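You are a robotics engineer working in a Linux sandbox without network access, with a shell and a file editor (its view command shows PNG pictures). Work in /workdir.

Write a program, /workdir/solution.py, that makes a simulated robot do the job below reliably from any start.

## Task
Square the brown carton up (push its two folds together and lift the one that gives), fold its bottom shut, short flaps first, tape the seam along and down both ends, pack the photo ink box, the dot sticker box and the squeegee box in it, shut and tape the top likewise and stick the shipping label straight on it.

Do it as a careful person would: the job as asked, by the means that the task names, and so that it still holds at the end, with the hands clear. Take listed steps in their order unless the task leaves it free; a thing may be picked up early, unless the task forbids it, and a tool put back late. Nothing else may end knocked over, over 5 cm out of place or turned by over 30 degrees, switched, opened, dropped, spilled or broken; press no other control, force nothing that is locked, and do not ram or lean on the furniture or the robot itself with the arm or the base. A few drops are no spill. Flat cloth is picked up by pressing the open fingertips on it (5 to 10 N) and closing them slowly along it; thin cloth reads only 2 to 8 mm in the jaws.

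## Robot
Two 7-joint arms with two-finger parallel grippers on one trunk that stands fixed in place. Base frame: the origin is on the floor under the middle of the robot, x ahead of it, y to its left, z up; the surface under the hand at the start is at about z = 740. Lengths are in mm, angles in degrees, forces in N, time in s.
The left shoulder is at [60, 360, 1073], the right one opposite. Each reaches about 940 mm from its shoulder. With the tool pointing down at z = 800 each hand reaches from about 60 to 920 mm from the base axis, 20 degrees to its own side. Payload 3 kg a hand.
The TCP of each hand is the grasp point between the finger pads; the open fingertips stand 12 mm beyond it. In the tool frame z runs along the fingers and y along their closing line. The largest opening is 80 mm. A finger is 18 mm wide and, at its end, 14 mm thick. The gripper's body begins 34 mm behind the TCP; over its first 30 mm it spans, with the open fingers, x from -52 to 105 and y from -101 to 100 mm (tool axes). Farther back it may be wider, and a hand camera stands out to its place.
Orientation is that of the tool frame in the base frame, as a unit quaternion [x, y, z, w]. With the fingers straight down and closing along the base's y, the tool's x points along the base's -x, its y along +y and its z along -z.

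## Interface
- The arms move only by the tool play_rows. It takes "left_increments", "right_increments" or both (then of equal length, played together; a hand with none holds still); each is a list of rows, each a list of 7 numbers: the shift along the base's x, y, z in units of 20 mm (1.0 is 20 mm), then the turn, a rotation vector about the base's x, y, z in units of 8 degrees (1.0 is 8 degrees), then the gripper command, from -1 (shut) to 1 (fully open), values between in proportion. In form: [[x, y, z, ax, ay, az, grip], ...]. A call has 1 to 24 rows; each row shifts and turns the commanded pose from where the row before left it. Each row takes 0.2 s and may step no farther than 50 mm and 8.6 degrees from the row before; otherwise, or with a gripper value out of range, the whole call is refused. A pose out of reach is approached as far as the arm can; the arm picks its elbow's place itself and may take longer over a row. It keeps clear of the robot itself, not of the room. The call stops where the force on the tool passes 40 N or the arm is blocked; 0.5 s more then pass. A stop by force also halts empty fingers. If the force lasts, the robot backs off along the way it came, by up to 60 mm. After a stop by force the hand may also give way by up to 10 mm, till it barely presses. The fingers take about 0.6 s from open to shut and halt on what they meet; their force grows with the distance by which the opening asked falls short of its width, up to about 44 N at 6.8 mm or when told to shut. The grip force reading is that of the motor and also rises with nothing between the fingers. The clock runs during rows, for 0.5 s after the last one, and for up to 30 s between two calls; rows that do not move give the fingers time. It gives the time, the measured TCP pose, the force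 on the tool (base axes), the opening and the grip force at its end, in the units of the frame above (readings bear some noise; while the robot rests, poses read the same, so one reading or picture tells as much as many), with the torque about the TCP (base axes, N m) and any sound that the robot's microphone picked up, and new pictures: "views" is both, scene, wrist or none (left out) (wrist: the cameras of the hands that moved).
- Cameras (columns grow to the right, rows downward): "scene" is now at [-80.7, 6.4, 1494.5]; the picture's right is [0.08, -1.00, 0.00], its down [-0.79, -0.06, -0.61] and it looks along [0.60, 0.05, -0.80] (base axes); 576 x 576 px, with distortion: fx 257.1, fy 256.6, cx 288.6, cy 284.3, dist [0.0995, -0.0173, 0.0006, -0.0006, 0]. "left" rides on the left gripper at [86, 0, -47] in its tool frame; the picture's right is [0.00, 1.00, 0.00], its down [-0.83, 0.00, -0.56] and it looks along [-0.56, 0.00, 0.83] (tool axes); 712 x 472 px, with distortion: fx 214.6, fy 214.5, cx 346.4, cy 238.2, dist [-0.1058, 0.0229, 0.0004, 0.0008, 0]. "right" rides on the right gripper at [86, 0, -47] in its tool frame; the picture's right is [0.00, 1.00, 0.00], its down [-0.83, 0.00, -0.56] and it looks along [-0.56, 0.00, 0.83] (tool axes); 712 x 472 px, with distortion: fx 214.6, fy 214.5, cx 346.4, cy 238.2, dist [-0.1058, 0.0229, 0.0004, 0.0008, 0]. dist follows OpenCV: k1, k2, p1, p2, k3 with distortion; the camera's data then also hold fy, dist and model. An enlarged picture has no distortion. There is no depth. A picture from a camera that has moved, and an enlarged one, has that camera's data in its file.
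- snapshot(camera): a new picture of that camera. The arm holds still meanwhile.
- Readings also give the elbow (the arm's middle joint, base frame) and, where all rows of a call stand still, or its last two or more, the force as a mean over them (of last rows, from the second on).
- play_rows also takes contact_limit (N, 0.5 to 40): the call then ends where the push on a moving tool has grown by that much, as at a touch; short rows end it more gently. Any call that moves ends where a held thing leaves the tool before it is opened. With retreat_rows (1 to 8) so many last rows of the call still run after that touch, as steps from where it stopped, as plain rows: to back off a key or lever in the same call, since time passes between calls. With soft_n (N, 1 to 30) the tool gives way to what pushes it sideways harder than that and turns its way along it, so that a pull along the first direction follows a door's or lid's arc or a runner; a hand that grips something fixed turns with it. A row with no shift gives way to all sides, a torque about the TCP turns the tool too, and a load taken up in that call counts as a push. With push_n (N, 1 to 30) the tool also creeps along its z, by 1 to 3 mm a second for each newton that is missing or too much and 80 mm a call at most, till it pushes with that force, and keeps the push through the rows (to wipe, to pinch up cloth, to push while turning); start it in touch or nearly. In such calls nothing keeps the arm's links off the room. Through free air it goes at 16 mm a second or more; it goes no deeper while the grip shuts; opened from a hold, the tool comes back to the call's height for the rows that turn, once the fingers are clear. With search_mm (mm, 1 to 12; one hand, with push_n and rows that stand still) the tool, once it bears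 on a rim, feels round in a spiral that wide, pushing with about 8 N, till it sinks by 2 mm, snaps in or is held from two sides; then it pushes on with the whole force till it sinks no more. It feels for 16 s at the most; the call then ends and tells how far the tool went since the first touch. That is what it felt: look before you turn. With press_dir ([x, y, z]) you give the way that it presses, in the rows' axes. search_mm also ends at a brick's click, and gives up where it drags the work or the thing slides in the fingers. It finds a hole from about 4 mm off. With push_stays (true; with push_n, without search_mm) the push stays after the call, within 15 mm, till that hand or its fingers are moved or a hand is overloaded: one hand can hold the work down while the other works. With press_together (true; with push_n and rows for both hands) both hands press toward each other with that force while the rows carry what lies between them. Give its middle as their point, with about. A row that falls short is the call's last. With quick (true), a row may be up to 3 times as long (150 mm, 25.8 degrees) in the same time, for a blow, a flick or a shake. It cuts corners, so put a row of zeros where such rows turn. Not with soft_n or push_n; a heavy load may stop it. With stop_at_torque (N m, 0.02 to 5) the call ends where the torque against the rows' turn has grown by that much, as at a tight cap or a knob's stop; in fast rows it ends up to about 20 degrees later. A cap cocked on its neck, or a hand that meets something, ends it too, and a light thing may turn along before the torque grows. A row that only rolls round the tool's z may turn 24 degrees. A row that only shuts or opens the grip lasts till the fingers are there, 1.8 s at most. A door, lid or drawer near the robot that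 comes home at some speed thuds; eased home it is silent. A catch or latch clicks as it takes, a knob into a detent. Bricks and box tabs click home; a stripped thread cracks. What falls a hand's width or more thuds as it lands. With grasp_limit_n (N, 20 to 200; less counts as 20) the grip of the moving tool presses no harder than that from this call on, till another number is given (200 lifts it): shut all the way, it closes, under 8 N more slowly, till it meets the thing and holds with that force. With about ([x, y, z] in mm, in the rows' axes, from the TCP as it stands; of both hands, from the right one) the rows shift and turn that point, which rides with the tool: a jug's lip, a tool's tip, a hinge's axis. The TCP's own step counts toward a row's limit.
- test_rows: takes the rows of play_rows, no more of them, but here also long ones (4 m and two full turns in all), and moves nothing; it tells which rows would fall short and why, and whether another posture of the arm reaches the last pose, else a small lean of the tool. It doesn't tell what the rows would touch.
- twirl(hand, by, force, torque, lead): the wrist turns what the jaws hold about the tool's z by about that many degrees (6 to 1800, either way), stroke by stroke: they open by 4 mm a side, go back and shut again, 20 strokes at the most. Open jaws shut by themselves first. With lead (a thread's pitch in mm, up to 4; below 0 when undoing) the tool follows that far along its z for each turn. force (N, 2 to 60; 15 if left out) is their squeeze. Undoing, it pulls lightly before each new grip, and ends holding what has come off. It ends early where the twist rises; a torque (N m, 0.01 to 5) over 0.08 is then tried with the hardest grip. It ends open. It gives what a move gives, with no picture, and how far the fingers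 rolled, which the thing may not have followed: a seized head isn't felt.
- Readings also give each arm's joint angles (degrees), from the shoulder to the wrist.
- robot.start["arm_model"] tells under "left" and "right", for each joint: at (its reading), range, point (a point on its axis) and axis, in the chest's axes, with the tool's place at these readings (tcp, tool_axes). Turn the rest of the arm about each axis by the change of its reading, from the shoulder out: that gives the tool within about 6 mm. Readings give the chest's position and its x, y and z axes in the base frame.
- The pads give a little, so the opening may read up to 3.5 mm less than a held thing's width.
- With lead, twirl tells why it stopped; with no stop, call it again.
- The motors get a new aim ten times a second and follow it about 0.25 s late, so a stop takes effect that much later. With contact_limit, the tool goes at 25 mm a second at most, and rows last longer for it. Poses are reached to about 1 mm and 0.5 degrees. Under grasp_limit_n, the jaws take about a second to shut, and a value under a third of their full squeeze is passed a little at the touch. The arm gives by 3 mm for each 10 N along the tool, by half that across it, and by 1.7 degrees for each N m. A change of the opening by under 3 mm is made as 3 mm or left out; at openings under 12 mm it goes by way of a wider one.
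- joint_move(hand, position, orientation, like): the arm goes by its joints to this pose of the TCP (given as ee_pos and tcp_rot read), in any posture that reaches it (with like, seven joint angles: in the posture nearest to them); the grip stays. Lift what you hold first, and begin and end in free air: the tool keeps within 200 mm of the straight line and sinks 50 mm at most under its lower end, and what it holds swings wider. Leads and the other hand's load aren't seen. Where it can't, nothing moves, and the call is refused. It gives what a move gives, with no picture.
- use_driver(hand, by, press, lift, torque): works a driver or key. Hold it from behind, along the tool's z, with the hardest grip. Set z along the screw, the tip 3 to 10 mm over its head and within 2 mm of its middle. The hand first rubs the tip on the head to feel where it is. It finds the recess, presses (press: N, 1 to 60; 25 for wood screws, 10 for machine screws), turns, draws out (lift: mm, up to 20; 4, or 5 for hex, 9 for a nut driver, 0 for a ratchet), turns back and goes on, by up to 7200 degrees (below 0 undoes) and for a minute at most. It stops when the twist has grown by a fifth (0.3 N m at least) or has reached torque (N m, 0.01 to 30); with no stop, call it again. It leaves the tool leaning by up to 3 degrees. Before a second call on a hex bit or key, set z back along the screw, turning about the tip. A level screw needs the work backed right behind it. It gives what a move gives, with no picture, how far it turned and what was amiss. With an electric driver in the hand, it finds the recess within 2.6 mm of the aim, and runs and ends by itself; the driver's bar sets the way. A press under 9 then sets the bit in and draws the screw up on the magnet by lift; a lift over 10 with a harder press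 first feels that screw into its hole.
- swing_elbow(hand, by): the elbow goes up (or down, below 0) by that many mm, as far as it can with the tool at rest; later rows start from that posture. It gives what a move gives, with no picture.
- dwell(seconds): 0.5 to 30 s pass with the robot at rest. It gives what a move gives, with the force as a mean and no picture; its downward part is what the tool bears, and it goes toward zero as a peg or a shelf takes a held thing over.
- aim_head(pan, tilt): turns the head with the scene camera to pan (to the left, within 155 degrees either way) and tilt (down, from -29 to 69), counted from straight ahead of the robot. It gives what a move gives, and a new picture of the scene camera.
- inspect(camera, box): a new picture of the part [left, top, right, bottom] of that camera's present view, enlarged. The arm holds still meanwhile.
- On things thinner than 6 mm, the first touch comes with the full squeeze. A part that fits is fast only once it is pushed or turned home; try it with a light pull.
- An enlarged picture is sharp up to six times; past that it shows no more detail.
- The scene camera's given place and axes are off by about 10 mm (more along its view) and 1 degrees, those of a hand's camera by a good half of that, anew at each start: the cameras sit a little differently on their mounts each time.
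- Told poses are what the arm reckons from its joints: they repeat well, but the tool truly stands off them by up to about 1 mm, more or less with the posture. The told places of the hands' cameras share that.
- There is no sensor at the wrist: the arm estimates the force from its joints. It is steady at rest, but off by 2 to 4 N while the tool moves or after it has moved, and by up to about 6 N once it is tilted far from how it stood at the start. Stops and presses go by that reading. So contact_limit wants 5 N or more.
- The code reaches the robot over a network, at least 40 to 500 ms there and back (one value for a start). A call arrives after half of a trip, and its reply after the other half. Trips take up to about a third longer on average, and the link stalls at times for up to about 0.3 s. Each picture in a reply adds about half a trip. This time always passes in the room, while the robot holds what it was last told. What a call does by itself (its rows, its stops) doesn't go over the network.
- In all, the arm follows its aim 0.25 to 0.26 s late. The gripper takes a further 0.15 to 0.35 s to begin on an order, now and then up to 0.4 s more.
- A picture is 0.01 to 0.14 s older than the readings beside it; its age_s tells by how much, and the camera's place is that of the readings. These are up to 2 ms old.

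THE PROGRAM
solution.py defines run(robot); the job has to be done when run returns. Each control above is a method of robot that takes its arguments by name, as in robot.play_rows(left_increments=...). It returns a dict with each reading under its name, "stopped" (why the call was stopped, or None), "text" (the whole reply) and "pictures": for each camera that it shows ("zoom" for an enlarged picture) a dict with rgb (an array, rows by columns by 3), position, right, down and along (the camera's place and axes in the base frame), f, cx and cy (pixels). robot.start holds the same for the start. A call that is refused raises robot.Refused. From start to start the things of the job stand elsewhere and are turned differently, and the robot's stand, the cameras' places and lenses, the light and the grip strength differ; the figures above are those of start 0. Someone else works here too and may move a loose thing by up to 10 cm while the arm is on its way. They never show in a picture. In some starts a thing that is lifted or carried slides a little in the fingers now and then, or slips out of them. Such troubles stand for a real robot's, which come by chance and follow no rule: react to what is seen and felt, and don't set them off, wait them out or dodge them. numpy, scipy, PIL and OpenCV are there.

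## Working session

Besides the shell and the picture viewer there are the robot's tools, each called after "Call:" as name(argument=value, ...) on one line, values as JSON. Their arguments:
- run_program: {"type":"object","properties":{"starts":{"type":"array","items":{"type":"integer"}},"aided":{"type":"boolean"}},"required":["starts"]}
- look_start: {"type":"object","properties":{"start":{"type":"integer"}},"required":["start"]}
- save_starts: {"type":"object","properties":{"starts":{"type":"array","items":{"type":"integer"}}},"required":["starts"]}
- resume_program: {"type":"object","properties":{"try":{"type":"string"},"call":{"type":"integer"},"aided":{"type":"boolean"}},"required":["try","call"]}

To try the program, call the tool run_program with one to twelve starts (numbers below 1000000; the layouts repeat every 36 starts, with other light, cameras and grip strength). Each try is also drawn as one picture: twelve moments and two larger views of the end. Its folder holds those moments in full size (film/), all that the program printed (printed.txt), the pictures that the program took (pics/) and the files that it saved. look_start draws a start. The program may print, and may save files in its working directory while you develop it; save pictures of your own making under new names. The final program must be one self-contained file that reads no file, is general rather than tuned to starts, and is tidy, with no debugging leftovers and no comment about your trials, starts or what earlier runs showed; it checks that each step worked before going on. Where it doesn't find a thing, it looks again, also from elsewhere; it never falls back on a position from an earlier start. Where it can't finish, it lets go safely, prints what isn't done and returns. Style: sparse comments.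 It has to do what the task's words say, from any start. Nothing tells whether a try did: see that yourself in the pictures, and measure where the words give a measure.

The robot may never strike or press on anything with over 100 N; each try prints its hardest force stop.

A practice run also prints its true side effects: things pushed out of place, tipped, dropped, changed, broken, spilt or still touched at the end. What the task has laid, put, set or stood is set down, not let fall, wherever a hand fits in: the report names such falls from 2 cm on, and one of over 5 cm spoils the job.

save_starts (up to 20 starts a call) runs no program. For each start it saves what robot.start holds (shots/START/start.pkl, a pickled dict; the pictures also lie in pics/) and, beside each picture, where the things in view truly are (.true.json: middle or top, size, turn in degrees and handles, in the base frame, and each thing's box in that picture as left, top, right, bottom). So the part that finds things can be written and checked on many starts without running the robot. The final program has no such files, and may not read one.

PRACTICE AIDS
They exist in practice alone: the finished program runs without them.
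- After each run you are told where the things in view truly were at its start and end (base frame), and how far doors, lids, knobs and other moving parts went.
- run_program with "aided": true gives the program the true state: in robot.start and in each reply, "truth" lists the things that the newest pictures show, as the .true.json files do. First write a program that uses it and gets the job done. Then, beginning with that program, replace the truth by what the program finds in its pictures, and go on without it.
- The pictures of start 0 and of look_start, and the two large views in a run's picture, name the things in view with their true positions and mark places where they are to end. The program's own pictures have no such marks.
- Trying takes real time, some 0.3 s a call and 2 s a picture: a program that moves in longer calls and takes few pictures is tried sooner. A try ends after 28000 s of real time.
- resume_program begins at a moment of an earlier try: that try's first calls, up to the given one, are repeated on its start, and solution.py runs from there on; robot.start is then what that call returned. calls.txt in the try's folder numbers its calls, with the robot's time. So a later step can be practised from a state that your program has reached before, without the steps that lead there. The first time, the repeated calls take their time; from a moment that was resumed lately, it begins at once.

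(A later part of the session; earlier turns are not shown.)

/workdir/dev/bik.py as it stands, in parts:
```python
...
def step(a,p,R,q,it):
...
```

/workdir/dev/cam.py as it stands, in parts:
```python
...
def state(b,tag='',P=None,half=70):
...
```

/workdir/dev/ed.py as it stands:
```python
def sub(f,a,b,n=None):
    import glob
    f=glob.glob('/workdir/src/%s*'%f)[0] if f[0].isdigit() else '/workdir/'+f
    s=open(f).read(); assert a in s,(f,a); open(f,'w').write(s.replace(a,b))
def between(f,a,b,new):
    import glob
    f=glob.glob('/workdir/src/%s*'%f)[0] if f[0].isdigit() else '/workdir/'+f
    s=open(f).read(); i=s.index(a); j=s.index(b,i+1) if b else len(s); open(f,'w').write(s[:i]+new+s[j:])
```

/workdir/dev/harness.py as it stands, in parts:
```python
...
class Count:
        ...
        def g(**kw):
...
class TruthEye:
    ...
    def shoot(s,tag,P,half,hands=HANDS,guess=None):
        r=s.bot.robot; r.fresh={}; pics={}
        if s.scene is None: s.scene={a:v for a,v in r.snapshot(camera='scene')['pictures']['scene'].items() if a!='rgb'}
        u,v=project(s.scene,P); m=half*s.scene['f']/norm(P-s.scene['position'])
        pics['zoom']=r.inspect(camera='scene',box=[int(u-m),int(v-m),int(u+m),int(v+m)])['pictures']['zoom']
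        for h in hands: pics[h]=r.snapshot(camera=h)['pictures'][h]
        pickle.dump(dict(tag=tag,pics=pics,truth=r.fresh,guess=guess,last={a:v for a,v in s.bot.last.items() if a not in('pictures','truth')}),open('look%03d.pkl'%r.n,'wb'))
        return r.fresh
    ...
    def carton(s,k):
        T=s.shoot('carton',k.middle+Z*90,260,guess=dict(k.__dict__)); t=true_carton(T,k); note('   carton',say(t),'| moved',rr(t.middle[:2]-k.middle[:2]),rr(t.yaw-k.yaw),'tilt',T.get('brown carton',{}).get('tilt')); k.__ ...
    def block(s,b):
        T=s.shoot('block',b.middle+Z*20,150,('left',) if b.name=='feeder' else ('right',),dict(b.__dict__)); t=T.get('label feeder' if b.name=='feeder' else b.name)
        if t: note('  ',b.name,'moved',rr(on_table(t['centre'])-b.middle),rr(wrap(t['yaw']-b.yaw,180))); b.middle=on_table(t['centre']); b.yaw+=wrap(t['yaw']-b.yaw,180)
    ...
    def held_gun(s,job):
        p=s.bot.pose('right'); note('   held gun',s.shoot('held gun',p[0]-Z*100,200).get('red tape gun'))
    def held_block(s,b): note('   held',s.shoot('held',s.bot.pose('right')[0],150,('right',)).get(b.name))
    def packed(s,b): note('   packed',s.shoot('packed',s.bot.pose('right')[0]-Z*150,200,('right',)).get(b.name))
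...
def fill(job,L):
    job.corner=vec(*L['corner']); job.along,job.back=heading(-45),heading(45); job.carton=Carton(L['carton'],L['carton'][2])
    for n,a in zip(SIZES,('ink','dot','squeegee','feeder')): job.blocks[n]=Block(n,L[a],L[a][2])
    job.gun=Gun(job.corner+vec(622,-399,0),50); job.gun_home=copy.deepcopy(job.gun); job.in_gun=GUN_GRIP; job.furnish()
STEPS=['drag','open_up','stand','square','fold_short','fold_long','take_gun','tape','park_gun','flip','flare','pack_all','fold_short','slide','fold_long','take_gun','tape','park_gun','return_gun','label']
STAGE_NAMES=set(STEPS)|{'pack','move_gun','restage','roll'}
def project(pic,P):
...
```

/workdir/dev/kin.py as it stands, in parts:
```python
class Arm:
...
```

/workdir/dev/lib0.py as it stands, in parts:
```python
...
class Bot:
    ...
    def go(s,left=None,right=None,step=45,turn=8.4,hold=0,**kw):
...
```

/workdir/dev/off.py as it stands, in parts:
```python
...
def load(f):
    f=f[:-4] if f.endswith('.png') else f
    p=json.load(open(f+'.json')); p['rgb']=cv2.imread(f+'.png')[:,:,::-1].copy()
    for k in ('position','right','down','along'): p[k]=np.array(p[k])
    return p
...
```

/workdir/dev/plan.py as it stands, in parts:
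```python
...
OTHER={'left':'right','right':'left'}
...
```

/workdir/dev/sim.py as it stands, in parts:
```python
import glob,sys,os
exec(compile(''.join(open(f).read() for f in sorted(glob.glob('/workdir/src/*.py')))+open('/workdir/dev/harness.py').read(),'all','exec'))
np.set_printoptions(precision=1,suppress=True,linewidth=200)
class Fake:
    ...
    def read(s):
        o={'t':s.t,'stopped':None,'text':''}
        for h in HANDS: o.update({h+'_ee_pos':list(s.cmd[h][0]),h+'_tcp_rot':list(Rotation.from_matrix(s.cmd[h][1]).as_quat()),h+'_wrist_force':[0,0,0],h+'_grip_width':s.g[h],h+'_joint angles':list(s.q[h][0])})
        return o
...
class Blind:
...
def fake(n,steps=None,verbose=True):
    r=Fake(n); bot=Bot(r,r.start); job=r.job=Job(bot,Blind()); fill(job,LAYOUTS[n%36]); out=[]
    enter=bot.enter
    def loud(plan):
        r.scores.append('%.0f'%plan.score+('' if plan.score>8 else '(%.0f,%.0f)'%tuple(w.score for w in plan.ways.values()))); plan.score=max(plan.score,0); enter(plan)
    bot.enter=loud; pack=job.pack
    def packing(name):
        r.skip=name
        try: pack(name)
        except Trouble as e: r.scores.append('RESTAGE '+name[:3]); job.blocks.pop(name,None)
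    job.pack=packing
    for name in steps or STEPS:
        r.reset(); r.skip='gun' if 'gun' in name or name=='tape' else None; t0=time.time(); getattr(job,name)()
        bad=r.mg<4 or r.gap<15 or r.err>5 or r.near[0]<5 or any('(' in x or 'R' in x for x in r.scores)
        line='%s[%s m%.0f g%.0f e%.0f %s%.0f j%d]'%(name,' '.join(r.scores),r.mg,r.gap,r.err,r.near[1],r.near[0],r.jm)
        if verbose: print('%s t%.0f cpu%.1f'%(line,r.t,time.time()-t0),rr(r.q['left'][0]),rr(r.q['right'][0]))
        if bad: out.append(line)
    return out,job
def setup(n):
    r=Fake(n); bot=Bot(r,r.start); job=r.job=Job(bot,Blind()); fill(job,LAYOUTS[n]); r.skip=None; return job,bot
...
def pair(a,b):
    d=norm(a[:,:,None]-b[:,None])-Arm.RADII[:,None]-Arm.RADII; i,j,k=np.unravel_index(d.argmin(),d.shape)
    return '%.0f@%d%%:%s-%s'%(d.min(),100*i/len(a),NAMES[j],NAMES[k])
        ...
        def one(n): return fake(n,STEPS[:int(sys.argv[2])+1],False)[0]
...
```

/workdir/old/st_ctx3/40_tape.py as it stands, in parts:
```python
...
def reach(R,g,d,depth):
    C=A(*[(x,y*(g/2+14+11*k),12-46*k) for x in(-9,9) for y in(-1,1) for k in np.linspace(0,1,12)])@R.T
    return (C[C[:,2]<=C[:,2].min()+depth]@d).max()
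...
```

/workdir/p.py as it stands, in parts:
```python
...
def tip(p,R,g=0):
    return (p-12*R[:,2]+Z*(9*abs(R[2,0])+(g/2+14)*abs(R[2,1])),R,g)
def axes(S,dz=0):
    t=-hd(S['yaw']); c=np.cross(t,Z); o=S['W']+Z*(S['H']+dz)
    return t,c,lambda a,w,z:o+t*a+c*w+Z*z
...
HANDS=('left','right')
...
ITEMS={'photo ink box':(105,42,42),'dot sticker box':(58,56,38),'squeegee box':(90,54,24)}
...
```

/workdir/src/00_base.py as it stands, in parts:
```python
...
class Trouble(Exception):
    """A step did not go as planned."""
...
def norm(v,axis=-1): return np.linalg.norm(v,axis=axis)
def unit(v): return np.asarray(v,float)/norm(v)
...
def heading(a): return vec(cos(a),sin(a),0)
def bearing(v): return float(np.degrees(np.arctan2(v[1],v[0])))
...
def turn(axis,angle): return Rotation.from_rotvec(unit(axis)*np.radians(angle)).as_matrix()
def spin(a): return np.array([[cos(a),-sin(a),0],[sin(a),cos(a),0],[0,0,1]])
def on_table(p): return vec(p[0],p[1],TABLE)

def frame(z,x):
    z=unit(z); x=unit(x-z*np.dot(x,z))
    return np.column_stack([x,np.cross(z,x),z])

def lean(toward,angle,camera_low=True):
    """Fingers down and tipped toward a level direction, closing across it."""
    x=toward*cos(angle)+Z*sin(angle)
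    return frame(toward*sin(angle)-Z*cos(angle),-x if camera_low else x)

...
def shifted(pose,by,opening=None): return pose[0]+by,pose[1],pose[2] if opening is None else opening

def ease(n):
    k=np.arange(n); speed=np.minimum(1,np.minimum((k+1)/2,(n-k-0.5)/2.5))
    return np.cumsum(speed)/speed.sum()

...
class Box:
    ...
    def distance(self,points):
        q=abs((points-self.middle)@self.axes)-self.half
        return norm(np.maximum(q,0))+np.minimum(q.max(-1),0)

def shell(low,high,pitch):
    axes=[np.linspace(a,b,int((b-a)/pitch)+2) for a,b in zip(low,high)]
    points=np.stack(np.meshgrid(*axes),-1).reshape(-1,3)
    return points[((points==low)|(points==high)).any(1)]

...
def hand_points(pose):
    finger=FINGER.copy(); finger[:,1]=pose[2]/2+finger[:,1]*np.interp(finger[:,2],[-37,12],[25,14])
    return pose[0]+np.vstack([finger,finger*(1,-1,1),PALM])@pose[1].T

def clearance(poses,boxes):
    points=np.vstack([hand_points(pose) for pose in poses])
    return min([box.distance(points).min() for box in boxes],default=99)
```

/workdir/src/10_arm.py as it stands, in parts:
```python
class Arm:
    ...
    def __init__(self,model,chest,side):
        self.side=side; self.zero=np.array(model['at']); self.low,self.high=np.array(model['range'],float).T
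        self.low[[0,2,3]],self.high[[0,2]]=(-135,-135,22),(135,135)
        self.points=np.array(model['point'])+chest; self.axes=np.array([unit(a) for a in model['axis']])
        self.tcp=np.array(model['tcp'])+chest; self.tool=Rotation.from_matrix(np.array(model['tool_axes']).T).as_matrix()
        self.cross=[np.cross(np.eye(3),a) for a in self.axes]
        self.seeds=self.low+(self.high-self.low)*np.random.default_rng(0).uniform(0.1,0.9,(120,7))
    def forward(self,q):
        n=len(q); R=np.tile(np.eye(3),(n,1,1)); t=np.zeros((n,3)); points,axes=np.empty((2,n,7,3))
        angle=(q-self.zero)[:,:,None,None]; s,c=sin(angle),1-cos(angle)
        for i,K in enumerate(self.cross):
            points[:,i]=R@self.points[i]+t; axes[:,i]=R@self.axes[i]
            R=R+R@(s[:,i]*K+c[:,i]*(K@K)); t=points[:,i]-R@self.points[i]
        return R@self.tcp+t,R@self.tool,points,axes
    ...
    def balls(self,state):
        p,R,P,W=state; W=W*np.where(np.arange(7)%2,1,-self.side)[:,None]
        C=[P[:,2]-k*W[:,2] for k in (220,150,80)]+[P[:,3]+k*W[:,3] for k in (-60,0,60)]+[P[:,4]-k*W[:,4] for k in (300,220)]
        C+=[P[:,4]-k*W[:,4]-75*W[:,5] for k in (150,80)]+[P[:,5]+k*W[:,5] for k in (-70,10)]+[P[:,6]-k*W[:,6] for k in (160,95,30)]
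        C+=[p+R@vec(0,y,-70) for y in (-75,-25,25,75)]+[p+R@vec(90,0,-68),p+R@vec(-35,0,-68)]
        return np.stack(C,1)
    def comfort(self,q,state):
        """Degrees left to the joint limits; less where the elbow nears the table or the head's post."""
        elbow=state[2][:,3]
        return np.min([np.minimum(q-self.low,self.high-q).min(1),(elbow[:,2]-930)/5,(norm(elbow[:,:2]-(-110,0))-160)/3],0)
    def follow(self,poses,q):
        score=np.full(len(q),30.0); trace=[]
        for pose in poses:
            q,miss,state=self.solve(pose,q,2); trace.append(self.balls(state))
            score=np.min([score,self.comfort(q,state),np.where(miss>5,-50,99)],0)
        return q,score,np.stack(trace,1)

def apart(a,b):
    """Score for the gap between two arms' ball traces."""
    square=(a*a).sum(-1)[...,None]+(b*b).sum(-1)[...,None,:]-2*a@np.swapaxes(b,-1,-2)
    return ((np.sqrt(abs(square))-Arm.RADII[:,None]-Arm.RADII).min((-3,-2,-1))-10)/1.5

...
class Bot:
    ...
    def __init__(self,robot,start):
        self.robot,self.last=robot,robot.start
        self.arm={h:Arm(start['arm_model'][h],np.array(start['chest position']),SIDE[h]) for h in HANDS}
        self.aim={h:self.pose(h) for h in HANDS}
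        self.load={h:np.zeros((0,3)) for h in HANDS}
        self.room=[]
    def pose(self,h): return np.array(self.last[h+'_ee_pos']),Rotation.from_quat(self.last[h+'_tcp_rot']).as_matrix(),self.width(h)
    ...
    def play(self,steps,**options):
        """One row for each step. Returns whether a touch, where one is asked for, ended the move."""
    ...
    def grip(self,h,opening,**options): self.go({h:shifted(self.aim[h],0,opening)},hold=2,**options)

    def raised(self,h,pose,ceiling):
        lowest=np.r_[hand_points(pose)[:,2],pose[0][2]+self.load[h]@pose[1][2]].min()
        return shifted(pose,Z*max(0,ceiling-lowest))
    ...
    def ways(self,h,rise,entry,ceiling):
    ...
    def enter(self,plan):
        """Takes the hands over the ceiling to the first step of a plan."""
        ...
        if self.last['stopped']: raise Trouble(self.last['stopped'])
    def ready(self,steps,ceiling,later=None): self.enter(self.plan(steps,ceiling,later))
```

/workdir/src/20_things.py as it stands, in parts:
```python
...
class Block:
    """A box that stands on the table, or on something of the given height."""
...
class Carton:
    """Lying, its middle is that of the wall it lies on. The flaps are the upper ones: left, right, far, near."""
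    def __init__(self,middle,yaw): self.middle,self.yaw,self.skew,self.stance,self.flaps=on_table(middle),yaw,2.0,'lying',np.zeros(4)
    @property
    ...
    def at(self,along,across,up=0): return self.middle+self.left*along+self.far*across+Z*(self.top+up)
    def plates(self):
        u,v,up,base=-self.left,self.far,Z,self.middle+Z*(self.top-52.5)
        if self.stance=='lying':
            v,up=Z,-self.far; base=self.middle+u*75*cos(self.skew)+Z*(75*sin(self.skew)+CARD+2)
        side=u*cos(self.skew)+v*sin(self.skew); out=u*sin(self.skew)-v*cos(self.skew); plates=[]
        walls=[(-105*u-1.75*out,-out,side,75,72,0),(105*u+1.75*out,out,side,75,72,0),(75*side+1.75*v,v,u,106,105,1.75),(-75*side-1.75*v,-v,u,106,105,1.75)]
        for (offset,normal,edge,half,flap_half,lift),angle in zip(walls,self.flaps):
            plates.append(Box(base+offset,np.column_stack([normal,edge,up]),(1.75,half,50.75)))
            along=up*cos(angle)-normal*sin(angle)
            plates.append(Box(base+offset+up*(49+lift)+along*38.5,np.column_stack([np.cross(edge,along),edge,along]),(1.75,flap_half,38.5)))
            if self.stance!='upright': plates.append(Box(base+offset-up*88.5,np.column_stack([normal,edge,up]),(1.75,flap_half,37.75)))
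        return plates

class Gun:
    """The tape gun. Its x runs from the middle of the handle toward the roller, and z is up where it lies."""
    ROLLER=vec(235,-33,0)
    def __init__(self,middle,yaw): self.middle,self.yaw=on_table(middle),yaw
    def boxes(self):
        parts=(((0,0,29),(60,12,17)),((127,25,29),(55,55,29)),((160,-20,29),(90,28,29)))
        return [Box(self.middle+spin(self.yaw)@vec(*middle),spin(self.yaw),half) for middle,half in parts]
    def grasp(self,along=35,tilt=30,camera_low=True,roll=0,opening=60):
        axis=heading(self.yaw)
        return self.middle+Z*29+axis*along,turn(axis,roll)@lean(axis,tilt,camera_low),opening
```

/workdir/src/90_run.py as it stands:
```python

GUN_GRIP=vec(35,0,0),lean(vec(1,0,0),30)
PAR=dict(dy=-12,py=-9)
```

```bash
cd /workdir; export OMP_NUM_THREADS=1 OPENBLAS_NUM_THREADS=1; python3 - <<'E'
__name__='x'; exec(open('/workdir/dev/sim.py').read())
job,bot=setup(0); a=bot.arm['right']; q=np.array([[0,20,0,x,0,60,0.] for x in (20,27,35,45,60)])
p,R,P,W=a.forward(q); print(P[0].round(1),p[0]); print(norm(P[:,5]-P[:,1]),(p[0]-P[0,5])@R[0])
E
cat > src/30_poses.py <<'E'

def both(pose): return {h:pose(h) for h in HANDS}
def right_only(poses): return [dict(right=pose) for pose in poses]

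def drag_hands(k,z): return dict(left=(k.middle+k.left*55+Z*z,lean(-k.left,8),0),right=(k.middle-k.left*180+Z*z,lean(k.left,0,False),0))

def fold_hands(k,angle,squeeze=None,z=0,lag=None):
    """Fingers against the two folds of the lying carton; the right one carries its fold up."""
    u=-k.left; x=80*np.clip((angle-25)/65,0,1)**1.3; late=np.clip((angle-45)/45,0,1); tilt=6+32*late; R=lean(u,tilt)
    if squeeze is None: squeeze=np.interp(angle,[8,25,40],[9,3,0])
    if lag is not None: x,late=80,1
    left=k.middle+u*(x+0.8*squeeze-105)+Z*(2.2+18*sin(tilt)+np.interp(angle,[10,30],[0,2.5])+z)-12*R[:,2]+9*R[:,0]
    right=k.middle+u*(x-1.2*squeeze+114+150*cos(angle))+Z*(9+150*sin(angle)-8*late+z)
    return dict(left=(left,R,50),right=(right,lean(-u,-4,False),50))

def pinch_hands(k,opening=0,z=0,out=75):
    """Each hand on one long flap of the upturned carton."""
    wall=75*(k.far*sin(k.skew)-k.left*cos(k.skew))+1.75*k.far
    return both(lambda h:(k.middle-SIDE[h]*(wall-k.left*out)+Z*(240+z),lean(-k.left*SIDE[h],28),opening))

def short_hands(k,x,z):
    """The back of a finger x inside each short flap's crease."""
    def hand(h):
        inward=-SIDE[h]*k.left; R=frame(inward*sin(10)-Z*cos(10),-k.far)
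        return k.at(0,0,z-4.5)+inward*(x-105)-40*(inward*cos(10)+Z*sin(10))-12*R[:,2],R,80
    return both(hand)

def hold_hand(k,z): return tip(k.at(0,-42,z),lean(k.far,8),80)
def far_hand(k,across,z): return tip(k.at(70,across,z),lean(spin(np.interp(across,[65,150],[45,60]))@-k.far,45))
def near_hand(k,across,z): return tip(k.at(-50,-across,z),lean(k.far,12))
def straddle_hand(k,z): return tip(k.at(52,0,z),lean(spin(45)@-k.far,45),70)
def beside_hand(k,z): return tip(k.at(40,60,z),lean(spin(25)@-k.far,40))

def long_arc(angle):
    flared=[(165,22),(158,22),(150,22),(141,27),(133,32),(120,42),(107,52)] if angle<-8 else [(118,57),(106,57)]
    return flared+[(95,57),(85,57),(75,55),(65,50),(56,41),(49,31),(44,20),(40,9),(38,2),(38,-1)]

def long_steps(k):
    far,near=long_arc(k.flaps[2]),long_arc(k.flaps[3])
    steps=[dict(left=far_hand(k,*far[0]),right=hold_hand(k,100)),dict(right=hold_hand(k,-21))]+[dict(left=far_hand(k,*p)) for p in far[::3]]
    steps+=right_only([hold_hand(k,100),near_hand(k,near[0][0],90),near_hand(k,*near[0]),near_hand(k,*near[-1])])
    return steps+[dict(left=straddle_hand(k,-6))]

def gun_hand(k,grip,along,up,pitch):
    """The right hand's pose for the roller's axle over the seam, with the handle ahead and pitched up."""
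    x=-cos(pitch)*k.left-sin(pitch)*Z; y=-sin(pitch)*k.left+cos(pitch)*Z; axes=np.column_stack([x,y,np.cross(x,y)])
    return k.at(along,0,up+1.75)+axes@(grip[0]-Gun.ROLLER),axes@grip[1],0

def roller_hand(k,grip,run,pitch,press,drag=2):
    """The same for a point run mm along the tape from mid seam, aimed so that the yielding arm presses with that force."""
    end=np.sign(run); over=abs(run)-108.5; normal=heading(90-end*90*np.clip(over/20,0,1))[:2]
    axle=vec(end*min(abs(run),108.5),-max(over-20,0))+12*normal
    force=press*normal-drag*vec(normal[1],-normal[0])
    lever=200*vec(-sin(pitch),cos(pitch))-33*vec(cos(pitch),sin(pitch))
    along,up=axle-0.25*(force-(0,3.5))-4.4e-5*(force@lever-315*cos(pitch))*lever
    return gun_hand(k,grip,along,up,pitch)

def tape_steps(k,grip):
    first=[(-150,20,98),(-112,-52,100),(-112,5,100),(-105,9,80),(-40,10,80)]; rest=[(110,9,75),(135,14,60),(130,-4,36),(114,-58,34),(185,-15,55),(170,60,75)]
    steps=right_only(gun_hand(k,grip,*p) for p in first)+[dict(left=p) for p in (straddle_hand(k,25),beside_hand(k,20),beside_hand(k,-8))]
    return steps+right_only(gun_hand(k,grip,*p) for p in rest)

def clamp_hands(middle,yaw,turned,tilt,squeeze):
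    """Both hands' open fingertips on the end walls of a carton that is turned about its seam."""
    up=turn(-heading(yaw),turned)@Z
    def hand(h):
        inward=SIDE[h]*heading(yaw); R=frame(inward*cos(tilt)-up*sin(tilt),-up)
        return middle-inward*(108.5-squeeze+9*abs(sin(tilt)))-12*R[:,2],R,80
    return both(hand)

def flare_hands(k,long,angle,z=0):
    """A finger inside each short or each long flap; of the long ones the left hand takes the near one."""
    def hand(h):
        out,R=SIDE[h]*k.left,lean(k.far,0)
        if long: out,R=(-k.far,lean(-k.left,38,False)) if h=='left' else (k.far,turn(k.left,-10)@lean(k.left,0,False))
        point=k.at(15*long,0,3.5*long-3.25)+out*(106.75-30*long+54*sin(angle)-2*cos(angle))+Z*(54*cos(angle)+2*sin(angle)+9*abs(R[2,0])+z)
        return point+40*R[:,1]*np.sign(R[:,1]@out)-12*R[:,2],R,80
    return both(hand)

def block_hand(block,yaw,tilt,offset=0,roll=0,camera_low=False):
    """A grasp from above, with the fingers tipped toward yaw and that far along it from the block's middle."""
    toward=heading(yaw); R=turn(toward,roll)@lean(toward,tilt,camera_low)
    depth=min(14+27*abs(sin(roll)),block.size[2]-3-9*sin(tilt)-50*abs(sin(roll)))
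    return block.middle+Z*(block.base+block.size[2]-depth)+toward*offset-12*R[:,2],R,80
E
python3 - <<'E'
exec(open('/workdir/dev/ed.py').read())
sub('10',"20,20)","20,20,50,25)")
sub('10',"        self.cross=[","        self.load=np.array([(0,0,-150)]*2)\n        self.cross=[")
sub('10',"p+R@vec(-35,0,-68)]","p+R@vec(-35,0,-68)]+[p+R@x for x in self.load]")
sub('10',"        elbow=state[2][:,3]\n","        elbow=state[2][:,3]; stretch=norm(state[2][:,5]-state[2][:,1])\n")
sub('10',"(elbow[:,2]-930)/5,","720-stretch,(elbow[:,2]-930)/5,")
sub('10',"where the elbow nears the table or the head's post","where the arm is nearly stretched or the elbow nears the table or the head's post")
sub('10',"    def follow(","""    def spare(self,pose):
        \"\"\"How much farther the wrist could reach.\"\"\"
        way=pose[0]-210*pose[1][:,2]-self.points[1]; axial=way@pose[1][:,2]
        return 720-np.hypot(axial,np.sqrt(way@way-axial**2)-88)
    def follow(""")
sub('10',"    square=(a*a)","    a,b,radii=a[...,:-2,:],b[...,:-2,:],Arm.RADII[:-2]\n    square=(a*a)")
sub('10',"-Arm.RADII[:,None]-Arm.RADII).min","-radii[:,None]-radii).min")
sub('10',"        self.load={h:np.zeros((0,3)) for h in HANDS}\n","")
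sub('10',"pose[0][2]+self.load[h]@pose[1][2]]","pose[0][2]+self.arm[h].load@pose[1][2]-Arm.RADII[-2:]]")
sub('10',"    def ready(","""    def best(self,choices,ceiling,good=10):
        \"\"\"Plans (steps, note) pairs in turn until one is good; returns the best plan and its note.\"\"\"
        plans=[]
        for steps,note in choices:
            plans.append((self.plan(steps,ceiling),note))
            if plans[-1][0].score>=good: break
        return max(plans,key=lambda x:x[0].score,default=(None,None))
    def spare(self,steps): return min(self.arm[h].spare(pose) for step in steps for h,pose in step.items())
    def ready(""")
sub('20',"    def __init__(self,middle,yaw): self.middle,self.yaw,self.skew,self.stance,self.flaps=on_table(middle),yaw,2.0,'lying',np.zeros(4)",
"""    def __init__(self,middle,yaw,stance='lying',skew=2,flaps=(0,0,0,0)): self.middle,self.yaw,self.stance,self.skew,self.flaps=on_table(middle),yaw,stance,skew,vec(*flaps)
    def like(self,**changes): return Carton(**{**vars(self),**changes})""")
sub('20',"    def plates(self):","""    def outline(self):
        \"\"\"Points round its foot.\"\"\"
        side=-self.left*cos(self.skew)+self.far*sin(self.skew)
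        if self.stance=='lying': return self.middle-self.left*75+shell((-180,-126,0),(180,126,10),20)@spin(self.yaw).T
        return self.middle+shell((-108,-78,0),(108,78,10),20)@np.array([self.left,side,Z])
    def plates(self):""")
sub('20',"    ROLLER=vec(235,-33,0)\n","    ROLLER=vec(235,-33,0)\n    ROLL=vec(127,25,0)\n    GRIP=vec(35,0,0),lean(vec(1,0,0),30)\n")
sub('dev/harness.py','GUN_GRIP','Gun.GRIP'); sub('dev/harness.py','job.in_gun','job.grip')
open('/workdir/src/90_run.py','w').write("\nPAR=dict(dy=-12,py=-5)\n")
E
cat > src/40_job.py <<'E'

class Job:
    def __init__(self,bot,eye):
        self.bot,self.eye=bot,eye
        self.corner=self.along=self.back=self.carton=self.gun=self.gun_home=None
        self.blocks={}; self.grip=Gun.GRIP
    def place(self,along,back): return self.corner+self.along*along+self.back*back
    def outward(self,spot): return bearing(spot-self.bot.arm['left'].points[1])
    def furnish(self):
        """The wall, with the leaflets that stand before it."""
        slope=self.back*sin(20)+Z*cos(20); face=np.cross(self.along,slope)
        self.bot.room=[Box(self.place(0,900)+Z*600,np.column_stack([self.along,self.back,Z]),(2000,200,900)),
                       Box(self.place(850,485)+slope*140-face*100,np.column_stack([self.along,slope,face]),(700,140,100))]
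    @property
    def ceiling(self): return max(self.carton.ceiling,TABLE+LABEL_HEIGHT+30)
    def others(self,but=None): return [b.box() for b in self.blocks.values() if b is not but]+self.gun.boxes()
    def choose(self,wish,carton_at,steps_of,overhang=15,turns=(0,)):
        """The carton nearest to a wished place that the hands can work on, clear of everything else."""
        best=None; things=self.others()
        shifts=sorted(itertools.product(range(-120,46,15),range(-60,46,15),turns),key=lambda s:norm(vec(*s)*(1,1,3)))
        for shift in shifts:
            value=-norm(vec(*shift)*(1,1,3))/15
            if best and value<=best[0]: break
            k=carton_at(self.place(*np.add(wish,shift[:2]))); k.yaw+=shift[2]; steps=steps_of(k); foot=k.outline()
            value+=min(0,self.bot.spare(steps)-25)+min(0,((foot-self.corner)@self.back).min()+overhang)
            if best and value<=best[0]: continue
            low=[pose for step in steps for pose in step.values() if pose[0][2]<TABLE+200]
            gap=min([box.distance(foot).min() for box in things]+[clearance(low,things) if low else 99])
            value+=min(0,gap-12)*0.7
            if not best or value>best[0]: best=value,k
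        return best[1]
    def taping_place(self,stance,flaps):
        def steps(k):
            work=long_steps(k)+tape_steps(k,Gun.GRIP)
            if stance=='upright': return work+[clamp_hands(k.middle+Z*70,k.yaw,180,-46,-30)]
            return work+[pinch_hands(k.like(skew=a)) for a in (90,133)]+[short_hands(k,-25,58),clamp_hands(k.middle+Z*100,k.yaw,0,46,-20)]
        return self.choose((340,165),lambda spot:Carton(spot,self.outward(spot)+PAR['dy'],stance,90,flaps),steps)

    def drag(self):
        """Draws the flat carton to a clear place."""
        k=self.carton; bot=self.bot
        goal=self.choose((360,130),lambda spot:Carton(spot,bearing(self.along)),lambda c:[fold_hands(c,2,-12)]+[fold_hands(c,a) for a in (40,55,70,80,92)],50,(0,-6,-12))
        bot.ready([drag_hands(k,70),drag_hands(k,20),drag_hands(goal,20)],self.ceiling)
        bot.go(drag_hands(k,35)); bot.go(drag_hands(k,20),step=8)
        bot.go(drag_hands(goal,20),step=15,swing=3); bot.go(drag_hands(goal,120))
        self.carton=goal; self.eye.carton(goal)

    def open_up(self):
        """Pushes the two folds together and lifts the right one."""
        k=self.carton; bot=self.bot
        bot.ready([fold_hands(k,2,-12,25)]+[fold_hands(k,a) for a in (2,40,70,92)],self.ceiling)
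        bot.go(fold_hands(k,2,-12,0.5),step=10); bot.go(fold_hands(k,2,0),step=6); bot.go(fold_hands(k,2),step=3)
        bot.play([fold_hands(k,a) for a in np.linspace(2,25,11)[1:]])
        bot.play([fold_hands(k,a) for a in 25+67*ease(14)])
        bot.play(right_only(fold_hands(k,a,0,lag=True)['right'] for a in 92-62*ease(10)))
        bot.go(dict(left=(bot.aim['left'][0]+k.left*40+Z*120,lean(-k.left,10),50),right=shifted(bot.aim['right'],Z*100-k.left*20)))
        k.middle,k.skew=k.middle-k.left*80,43; self.eye.carton(k)

    def stand(self):
        """Takes the carton by its upper bottom flap and stands it bottom up."""
        k=self.carton; bot=self.bot; rise=150*sin(k.skew)+7
        goal=self.choose((375,150),lambda spot:k.like(middle=spot,stance='inverted'),lambda c:[pinch_hands(c),pinch_hands(c,34,55,55)],0)
        grasp=k.middle-k.left*75*cos(k.skew)-k.far*102+Z*rise,frame(k.far,k.left),60
        def hang(z): return goal.middle+k.far*(rise/2-1)+Z*(z+102),turn(k.left,90)@grasp[1],0
        path=[shifted(grasp,Z*10-k.far*70),grasp,shifted(grasp,Z*120,0),hang(170),hang(126)]
        bot.ready([dict(left=self.aside(),right=path[0])]+right_only(path[1:]),self.ceiling)
        bot.go(dict(right=grasp),step=20); bot.grip('right',0)
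        bot.go(dict(right=path[2]),step=30); bot.go(dict(right=path[3])); bot.go(dict(right=path[4]),step=12)
        bot.grip('right',50); bot.go(dict(right=shifted(bot.aim['right'],Z*90)))
        self.carton=goal; self.eye.carton(goal)
    def aside(self): return self.place(-40,250)+Z*320,lean(self.along,15),80

    def square(self):
        """Pinches both long flaps, carries the carton to the taping place and shears it past square, so that it springs back square."""
        k=self.carton; bot=self.bot; goal=self.taping_place('inverted',(0,0,0,0))
        def sheared(skew,*args): return pinch_hands(goal.like(skew=skew),*args)
        bot.ready([pinch_hands(k,34,55,55),pinch_hands(k),sheared(92),sheared(133)],self.ceiling)
        self.eye.carton(k)
        bot.go(pinch_hands(k,34,55,55)); bot.go(pinch_hands(k,34,0,55),step=25); bot.go(pinch_hands(k,12,0,55)); bot.go(pinch_hands(k,12),step=10); bot.go(pinch_hands(k),hold=1)
        def partway(x): return k.like(middle=k.middle+(goal.middle-k.middle)*x,yaw=k.yaw+(goal.yaw-k.yaw)*x,skew=k.skew+(92-k.skew)*x)
        bot.play([pinch_hands(partway(x),0,4*min(1,4*x,4-4*x)) for x in ease(14)])
        bot.play([sheared(a) for a in 92+41*ease(9)]); bot.play([sheared(a) for a in 133-41*ease(9)])
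        bot.go(sheared(92,40)); bot.go(sheared(92,40,60,100))
        self.carton=goal; self.eye.carton(goal)

    def fold_short(self):
        """Folds both short flaps at once and past flat, so that they stay low."""
        k=self.carton; bot=self.bot
        arc=[(-25,58),(-16,58),(-4,56),(8,52),(20,45),(30,35),(36,22),(38,8),(36,-4),(32,-13),(28,-19),(25,-22)]
        if k.flaps[:2].min()<-8: arc=[(-98,20),(-86,20),(-76,30),(-61,44),(-43,53)]+arc
        bot.ready([short_hands(k,*p) for p in arc[::3]],self.ceiling)
        bot.play([short_hands(k,*p) for p in arc[1:]])
        bot.play([short_hands(k,*p) for p in [(25,-15),(25,0),(25,20),(20,50),(10,90),(0,110)]])
        k.flaps[:2]=70; self.eye.carton(k)

    def fold_long(self):
        """The right hand holds the short flaps flush for the far flap, then folds the near one. The left ends holding both."""
        k=self.carton; bot=self.bot; far,near=long_arc(k.flaps[2]),long_arc(k.flaps[3])
        bot.ready(long_steps(k),self.ceiling,tape_steps(k,Gun.GRIP))
        bot.go(dict(right=hold_hand(k,-21)),step=30)
        bot.play([dict(left=far_hand(k,*p)) for p in far[1:]])
        bot.go(dict(left=far_hand(k,38,-6),right=hold_hand(k,100)))
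        bot.go(dict(right=near_hand(k,near[0][0]+5,95))); k.flaps[:3]=90; self.eye.carton(k)
        bot.go(dict(right=near_hand(k,*near[0])))
        bot.play(right_only(near_hand(k,*p) for p in near[1:]+[(38,-3)]))
        k.flaps[3]=90; self.eye.carton(k)
        bot.go(dict(left=shifted(far_hand(k,38,33),0,70))); bot.go(dict(left=straddle_hand(k,33))); bot.go(dict(left=straddle_hand(k,-6)),step=15)
        bot.go(dict(right=shifted(near_hand(k,60,150),-k.left*80))); self.eye.carton(k)
E
cat > src/50_tape.py <<'E'

    def move_gun(self,goal):
        """Slides the gun along the table by the end of its handle."""
        gun=self.gun; bot=self.bot
        def path(tilt,roll):
            ends=[g.grasp(-30,tilt,False,roll) for g in (gun,goal)]
            return [shifted(ends[0],-90*ends[0][1][:,2]),*ends,shifted(ends[1],-90*ends[1][1][:,2])]
        paths=[path(*p) for p in ((35,0),(45,0),(45,-10),(45,-18),(45,-26))]
        plan,path=bot.best([(right_only(p),p) for p in paths if bot.spare(right_only(p))>10 or p is paths[-1]],self.ceiling); bot.enter(plan)
        bot.go(dict(right=path[1]),step=20); bot.grip('right',0)
        bot.go(dict(right=shifted(path[2],0,0)),step=12); bot.grip('right',60); bot.go(dict(right=path[3]))
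        gun.middle,gun.yaw=goal.middle,goal.yaw; self.eye.gun(gun)
    def take_gun(self):
        bot=self.bot; gun=self.gun; self.eye.gun(gun)
        for pull in range(0,161,10):
            goal=Gun(gun.middle-(self.along*0.5+self.back*0.87)*pull,gun.yaw)
            if bot.arm['right'].spare(goal.grasp())>(25 if pull else 12): break
        if pull: self.move_gun(goal)
        def path():
            grasp=gun.grasp(); back=heading(gun.yaw)
            return right_only([shifted(grasp,Z*110-back*40),shifted(grasp,Z*40),grasp,shifted(grasp,Z*30,0),shifted(grasp,Z*280-back*120,0)])
        bot.enter(bot.best([(path()+tape_steps(self.carton,Gun.GRIP),0),(path(),0)],self.ceiling)[0])
        self.eye.gun(gun); steps=path()
        bot.go(steps[1]); bot.go(steps[2],step=15); bot.grip('right',0); bot.go(steps[3],step=4); bot.go(steps[4],step=30)
        bot.arm['right'].load=(np.array([Gun.ROLL,Gun.ROLLER])-Gun.GRIP[0])@Gun.GRIP[1]
    def roll(self,*keys):
        poses=[]
        for a,b in zip(keys,keys[1:]):
            n=int(max(abs(b[0]-a[0])/(3.5 if 108<abs(a[0]+b[0])/2<129 else 9),abs(b[1]-a[1])/5))+1
            poses+=[roller_hand(self.carton,self.grip,*(vec(*a)+(vec(*b)-a)*i/n)) for i in range(1,n+1)]
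        self.bot.play(right_only(poses))
    def tape(self):
        """One strip: up the right end, along the seam and down the left end, where it is torn off."""
        bot=self.bot; k=self.carton
        def gun(*where): return dict(right=gun_hand(k,self.grip,*where))
        bot.ready(tape_steps(k,self.grip),self.ceiling); self.eye.held_gun(self)
        bot.go(gun(-135,-55,100))
        self.roll((-185,100,-6,0),(-184,100,0,0),(-183,100,4.5,0))
        self.roll((-183,100,4.5),(-128.5,100,4.5))
        self.roll((-128.5,100,4.5),(-118,90,4.5),(-108.5,80,9),(-40,80,11))
        bot.go(dict(left=straddle_hand(k,25))); bot.go(dict(left=beside_hand(k,20))); bot.go(dict(left=beside_hand(k,-8)),step=8)
        self.roll((-40,80,11),(60,78,11),(108.5,76,10))
        corner=[(119,9,75),(124,9,73),(130,11,68),(135,13,60),(136,10,52),(135,6,44),(134,2,38),(132,-2,34),(128,-3,34),(124,-3,34),(120,-3,34),(117,-3,34),(114.5,-3,34)]
        bot.play([gun(*p) for p in corner])
        self.roll((138,34,7),(186,34,7))
        for where in ((140,-45,40),(195,-10,55),(170,70,75),(-60,90,90)): bot.go(gun(*where),swing=6)
        bot.go(dict(left=shifted(beside_hand(k,100),k.left*130)))
    def park_gun(self):
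        bot=self.bot; axes=spin(self.gun.yaw)
        rest=self.gun.middle+Z*30.5+axes@self.grip[0],axes@self.grip[1],0; over=shifted(rest,Z*110-axes[:,0]*40)
        bot.ready(right_only([shifted(rest,Z*250-axes[:,0]*120),over,rest]),self.ceiling)
        bot.go(dict(right=over)); bot.go(dict(right=shifted(rest,Z*30)),step=25); bot.go(dict(right=rest),step=8)
        bot.grip('right',60); bot.go(dict(right=shifted(over,0,60)))
        bot.arm['right'].load=np.array([(0,0,-150)]*2); self.grip=Gun.GRIP; self.eye.carton(self.carton)
    def return_gun(self):
        self.eye.gun(self.gun)
        if norm(self.gun.middle-self.gun_home.middle)>15: self.move_gun(self.gun_home)
E
cat > src/60_pack.py <<'E'

    def flip(self):
        """Clamps the carton by its ends and turns it over onto the packing place."""
        k=self.carton; bot=self.bot; yaw=k.yaw+(k.skew-90)/2
        def work(c): return [flare_hands(c,long,a) for long in (0,1) for a in (-12,95)]+[short_hands(c,-98,20),clamp_hands(c.middle+Z*85,c.yaw,180,-36,-20)]
        goal=self.choose((410,120),lambda spot:Carton(spot,self.outward(spot)+PAR['py'],'upright',90),work,turns=(0,-8))
        def before(squeeze): return clamp_hands(k.middle+Z*100,yaw,0,46,squeeze)
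        def after(squeeze,z=0): return clamp_hands(goal.middle+Z*(85+z),goal.yaw,180,-36,squeeze)
        def choice(mid,mid_yaw,way):
            carry=[clamp_hands(k.middle+(mid-k.middle)*x*x+Z*(100+110*x),yaw+(mid_yaw-yaw)*x,0,46-10*x,6) for x in ease(10)]
            carry+=[clamp_hands(mid+Z*210,mid_yaw,way*180*x,36-66*x,6) for x in ease(27)]
            carry+=[clamp_hands(goal.middle+(mid-goal.middle)*x*x+Z*(94+116*x),goal.yaw+(mid_yaw-goal.yaw)*x,180,6*x-36,6) for x in 1-ease(11)]
            return [before(-20),before(0)]+carry[::3]+[after(0),after(-40,120)],carry
        mids=[(k.middle+goal.middle)/2+vec(x,0,0) for x in (0,-50)]
        plan,carry=bot.best((choice(mid,self.outward(mid)+a,way) for a,way in PAR['flip'] for mid in mids),self.ceiling); bot.enter(plan)
        bot.go(before(0),step=10); bot.go(before(6),step=3); bot.play(carry)
        bot.go(after(4),step=3); bot.go(after(-5),step=5); bot.go(after(-30,30)); bot.go(after(-40,120))
        self.carton=goal; self.eye.carton(goal)

    def flare(self):
        """Bends all four top flaps outward, opposite ones together, so that a hand gets down to the floor."""
        k=self.carton; bot=self.bot
        for long in (0,1):
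            def hands(*args): return flare_hands(k,long,*args)
            bot.ready([hands(-12,40),hands(-12),hands(60),hands(118)],self.ceiling)
            bot.go(hands(-12),step=25)
            bot.play([hands(a) for a in 130*ease(14)-12]); bot.play([hands(a) for a in 118-75*ease(7)]); bot.go(hands(43,100))
            k.flaps[2*long:2*long+2]=-62
        bot.go(dict(left=shifted(bot.aim['left'],k.left*230+Z*30))); self.eye.carton(k)

    def slide(self):
        """Clamps the packed carton and slides it to the taping place."""
        k=self.carton; bot=self.bot; goal=self.taping_place('upright',k.flaps)
        def hands(x,squeeze,z=0): return clamp_hands(k.middle+(goal.middle-k.middle)*x+Z*(70+z),k.yaw+(goal.yaw-k.yaw)*x,180,-46,squeeze)
        bot.ready([hands(0,-20),hands(0,0),hands(1,0),hands(1,-30,130)],self.ceiling)
        bot.go(hands(0,0),step=10); bot.go(hands(0,4),step=3); bot.go(hands(1,4),step=20); bot.go(hands(1,-5),step=5); bot.go(hands(1,-30,130))
        self.carton=goal; self.eye.carton(goal)

    def reach_for(self,h,block,grasp):
        """The way out from a grasp that has the most room, and that room."""
        things=self.carton.plates()+self.others(block)+self.bot.room; away=unit(block.middle-self.carton.middle); ways=[]
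        for slant in (0*Z,away*0.5,-grasp[1][:,2]*(1,1,0)):
            gap=clearance([shifted(grasp,(Z+slant)*z) for z in (0,30,60,90,120)],things)
            ways.append((min(gap,12,hand_points(grasp)[-len(PALM):,2].min()-TABLE),Z+slant))
            if gap>=12: break
        return max(ways,key=lambda way:way[0])
    def pick(self,h,block,how,out):
        bot=self.bot; was=block.yaw; self.eye.block(block,h); grasp=block_hand(block,how[0]+block.yaw-was,*how[1:])
        bot.go({h:shifted(grasp,out*35)}); bot.go({h:grasp},step=15); bot.grip(h,0); bot.go({h:shifted(grasp,out*120,0)},step=30)
    def pack(self,name):
        """The ink box goes to the left end, tipped so that the hand stays in the middle; the others are stacked beside it."""
        k=self.carton; bot=self.bot; block=self.blocks[name]
        along,roll,base={'photo ink box':(60,24,7),'dot sticker box':(0,0,3.5),'squeegee box':(0,0,41.5)}[name]
        length,width,height=block.size; tipped=turn(k.far,roll); choices=[]
        for (tilt,offset),yaw in itertools.product(((14,5),(22,12)),block.yaw+np.arange(0,360,90 if length<65 else 180)):
            R=tipped@lean(k.far,tilt,False); middle=k.middle+k.left*along+Z*(base+width/2*sin(roll)+height/2*cos(roll))
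            put=middle+tipped@(Z*(height/2-14)+k.far*offset)-12*R[:,2],R,0
            grasp=block_hand(block,yaw,tilt,offset); gap,out=self.reach_for('right',block,grasp)
            path=[shifted(grasp,out*120),grasp,shifted(grasp,out*120,0),shifted(grasp,out*120+Z*60,0),shifted(put,Z*160),put]
            if gap>5 and bot.arm['right'].spare(grasp)>12: choices.append((gap,(yaw,tilt,offset),out,path))
        choices.sort(key=lambda c:-c[0])
        plan,choice=bot.best([(right_only(c[-1][:n]),c) for n in (6,4) for c in choices],self.ceiling)
        if not plan or plan.score<4: return False
        bot.enter(plan); self.pick('right',block,*choice[1:3]); put=choice[-1][-1]; del self.blocks[name]
        bot.ready(right_only([shifted(put,Z*160),put]),self.ceiling+25); self.eye.held_block(block)
        bot.go(dict(right=shifted(put,Z*40)),step=30); bot.go(dict(right=put),step=10,contact_limit=6)
        bot.grip('right',width+14); bot.go(dict(right=shifted(bot.aim['right'],Z*60)),step=20); bot.go(dict(right=shifted(put,Z*160,80)))
        self.eye.packed(block); return True
    def restage(self,block):
        """Brings a box that can't be packed from where it lies to a better place, with either hand."""
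        bot=self.bot; things=self.carton.plates()+self.others(block); spots=[]; choices=[]
        for along,back,yaw in itertools.product(range(60,181,20),range(70,291,30),(0,-25,25)):
            there=Block(block.name,self.place(along,back),self.carton.yaw+90+yaw)
            gap=clearance([shifted(block_hand(there,there.yaw,14),Z*z) for z in (0,60,120)],things)
            gap=min([gap]+[box.distance(there.middle+shell(-there.size/2,there.size/2,20)@spin(there.yaw).T+Z*20).min() for box in things])
            spots.append((min(gap,20)-abs(yaw)/10-norm(vec(along-120,back-170))/30,there))
        there=max(spots,key=lambda s:s[0])[1]
        for h,flip,tilt,roll,low,offset in itertools.product(HANDS,(0,180),(0,15,30,42),(0,-10,10),(False,True),(0,-20,20)):
            how=block.yaw+flip,tilt,offset*(block.size[0]>65),roll,low; grasp=block_hand(block,*how); spare=bot.arm[h].spare(grasp)
            if spare>8:
                gap,out=self.reach_for(h,block,grasp)
                if gap>3: choices.append((gap+min(spare,25)/2-abs(roll)/3-abs(offset)/10-tilt/20,h,how,out))
        def steps(h,how,out,flip):
            grasp=block_hand(block,*how); put=block_hand(there,there.yaw+flip,how[1],how[2],0,how[4])
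            path=[shifted(grasp,out*120),grasp,shifted(grasp,out*120,0),shifted(grasp,out*120+Z*60,0),shifted(put,Z*180,0),shifted(put,Z*2,0)]
            away={OTHER[h]:self.aside() if h=='right' else shifted(self.gun.grasp(),Z*280-self.back*150)}
            return [{h:path[0],**away}]+[{h:p} for p in path[1:]],(h,how,out,path,clearance([put],things))
        ranked=(steps(*c[1:],flip) for c in sorted(choices,key=lambda c:-c[0])[:14] for flip in (0,180))
        plan,choice=bot.best((c for c in ranked if c[1][-1]>3),self.ceiling)
        if not plan: raise Trouble(f'the {block.name} is out of reach')
        h,how,out,path,_=choice; bot.enter(plan); self.pick(h,block,how,out)
        bot.go({h:path[3]}); bot.go({h:path[4]},step=35); bot.go({h:shifted(path[5],Z*30)},step=30); bot.go({h:path[5]},step=8,contact_limit=6)
        bot.grip(h,80); bot.go({h:shifted(path[4],0,80)}); block.middle,block.yaw=there.middle,there.yaw
    def pack_all(self):
        for name in ITEMS:
            for _ in range(3):
                if norm(self.bot.aim['left'][0]-self.aside()[0])>1: self.bot.ready([dict(left=self.aside())],self.ceiling)
                self.eye.block(self.blocks[name],'right')
                if self.pack(name): break
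                self.restage(self.blocks[name])
E
python3 - <<'E'
exec(open('/workdir/dev/ed.py').read())
open('/workdir/src/90_run.py','w').write("\nPAR=dict(dy=-12,py=-5,flip=[(-37,1),(-25,1),(-50,1),(-37,-1),(-25,-1),(-12,1),(-12,-1)])\n")
between('dev/sim.py',"    bot.enter=loud; pack","    for name in steps","""    bot.enter=loud; pick=job.pick; restage=job.restage
    def picking(h,block,*a): r.skip=block.name; pick(h,block,*a)
    def restaging(block):
        r.scores.append('re:'+block.name[:3])
        try: restage(block)
        except Trouble as e: r.scores.append('FAIL('); job.pack=lambda name:True
    job.pick=picking; job.restage=restaging
""")
sub('dev/sim.py'," or 'R' in x","")
sub('dev/sim.py',"        if bad: out.append(line)","""        if bad: out.append(line)
        if name in ('drag','stand','square','flip','slide'): d=job.carton.middle-job.corner; out.append('%s%d,%d,%d'%(name[:2],d@job.along,d@job.back,job.carton.yaw))""")
sub('dev/sim.py',"if plan.score>8","if plan.score>=2.5")
sub('dev/sim.py',"r.gap<15","r.gap<10")
sub('dev/sim.py',"d=norm(a[:,:,None]-b[:,None])-Arm.RADII[:,None]-Arm.RADII;","d=(norm(a[:,:,None]-b[:,None])-Arm.RADII[:,None]-Arm.RADII)[:,:-2,:-2];")
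sub('dev/harness.py',"    def block(s,b):\n        T=s.shoot('block',b.middle+Z*20,150,('left',) if b.name=='feeder' else ('right',),","    def block(s,b,h='left'):\n        T=s.shoot('block',b.middle+Z*20,150,(h,),")
sub('dev/harness.py',"{'pack',","{'pack','pick',")
E
time python3 dev/sim.py 1,0,35,3,4,5,6,9,10,11,12,14,20,24 99
```

```text
[[  60.1 -360.  1073.1]
 [  60.1 -360.  1073.1]
 [ 168.2 -360.  1370.1]
 [ 245.7 -360.  1341.9]
 [ 429.4 -360.  1689.1]
 [ 429.4 -360.  1689.1]
 [ 550.  -360.  1757.2]] [ 648.5 -360.  1739.9]
[718.2 719.5 717.6 710.4 689.7] [-88.    0.1 207. ]
1 [205, -165] dr360,114,-51 open_up[20 m32 g99 e0 ltable-1 j0] st375,150,-51 sq325,165,-64 fl410,120,-59 sl325,165,-64
0 [205, -23] dr345,130,-51 open_up[20 m32 g99 e1 ltable-1 j1] st375,150,-51 sq340,165,-57 fl410,120,-53 sl340,165,-57
35 [205, 47] dr345,130,-51 open_up[20 m31 g99 e1 ltable-1 j1] st375,150,-51 sq340,165,-52 fl410,120,-49 sl340,165,-52
3 [240, 83] dr360,115,-51 open_up[20 m22 g99 e34 ltable-1 j1] st375,150,-51 square[20 m11 g45 e13 99 j0] sq340,165,-48 tape[-22(30,-22) m-17 g45 e46 99 j1] fl395,120,-45 pack_all[14 re:pho 19 12 14 14 re:dot 20 14 14 14 re:squ 19 12 13 13 m12 g78 e9 lfee17 j5] sl340,165,-48
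4 [240, -59] dr345,130,-51 open_up[18 m18 g99 e0 ltable-1 j0] st375,150,-51 sq340,165,-57 fl409,120,-53 sl340,165,-57
5 [205, -94] dr345,130,-51 open_up[19 m19 g99 e0 ltable-1 j0] st375,150,-51 sq340,165,-61 fl410,120,-56 pack_all[20 18 16 20 20 re:squ FAIL( m16 g36 e0 rfee33 j3] sl340,165,-61
6 [311, 12] dr345,130,-51 open_up[20 m11 g99 e0 ltable-1 j0] st345,120,-51 sq340,135,-52 fl379,90,-56 flare[20 3 m7 g15 e22 gun57 j0] pack_all[20 13 20 18 20 re:squ FAIL( m14 g81 e0 rfee12 j2] sl309,149,-50
9 [346, -23] dr330,114,-51 open_up[20 m-15 g99 e16 ltable-1 j0] stand[20 m-15 g99 e17 rtable8 j1] st330,90,-51 sq310,120,-53 take_gun[-74(30,-74) 16 m-16 g99 e57 rtable-6 j0] fl319,90,-56 flare[20 3 m8 g15 e22 lpho36 j0] pack_all[20 re:pho 17 20 20 20 re:dot FAIL( m16 g89 e0 ldot15 j2] sl310,120,-53 return_gun[-50(30,-50) m-44 g99 e53 rtable-6 j0] label[16 m-49 g21 e0 ldot-1 j1]
10 [240, 12] dr359,129,-57 open_up[20 m35 g99 e1 ltable-1 j1] stand[1(12,1) m1 g99 e1 rtable8 j2] st375,150,-57 sq340,165,-53 tape[19 m18 g43 e5 99 j0] fl409,120,-49 sl340,165,-53
11 [240, -129] dr360,114,-51 open_up[20 m30 g99 e0 ltable-1 j0] st375,150,-51 sq325,165,-60 fl395,120,-56 sl325,165,-60
12 [276, -94] dr360,130,-57 open_up[20 m30 g99 e0 ltable-1 j0] st374,149,-57 sq340,165,-57 tape[-6(24,-6) m-5 g46 e0 99 j1] fl395,120,-61 flare[20 3 m14 g-14 e0 lpho41 j1] sl325,165,-57 fold_long[20 m21 g46 e0 lfee4 j0] label[20 m16 g21 e6 lfee9 j0]
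14 [276, -23] dr360,130,-57 open_up[20 m23 g99 e0 ltable-1 j0] st374,149,-57 sq340,165,-53 tape[-5(30,-5) m-8 g55 e0 99 j1] fl395,120,-57 flare[19 3 m15 g-2 e13 lpho40 j0] pack_all[20 20 20 16 17 re:squ FAIL( m30 g34 e0 rdot31 j2] sl340,165,-53
20 [311, -129] dr344,130,-51 open_up[20 m-2 g99 e9 ltable-1 j0] stand[20 m1 g99 e9 rtable8 j1] st345,120,-51 sq279,180,-56 take_gun[4 20 m3 g99 e0 rtable-6 j0] fl350,105,-62 flare[20 3 m19 g-8 e0 ldot47 j1] sl280,165,-57 fold_long[17 m21 g46 e0 lfee4 j1] return_gun[6 m5 g99 e1 rtable-6 j0]
24 [311, -59] dr344,130,-51 open_up[20 m5 g99 e0 ltable-1 j0] st345,120,-51 sq325,165,-53 fl380,90,-59 sl324,150,-54
real	3m3.253s
user	6m0.095s
sys	0m0.482s
```

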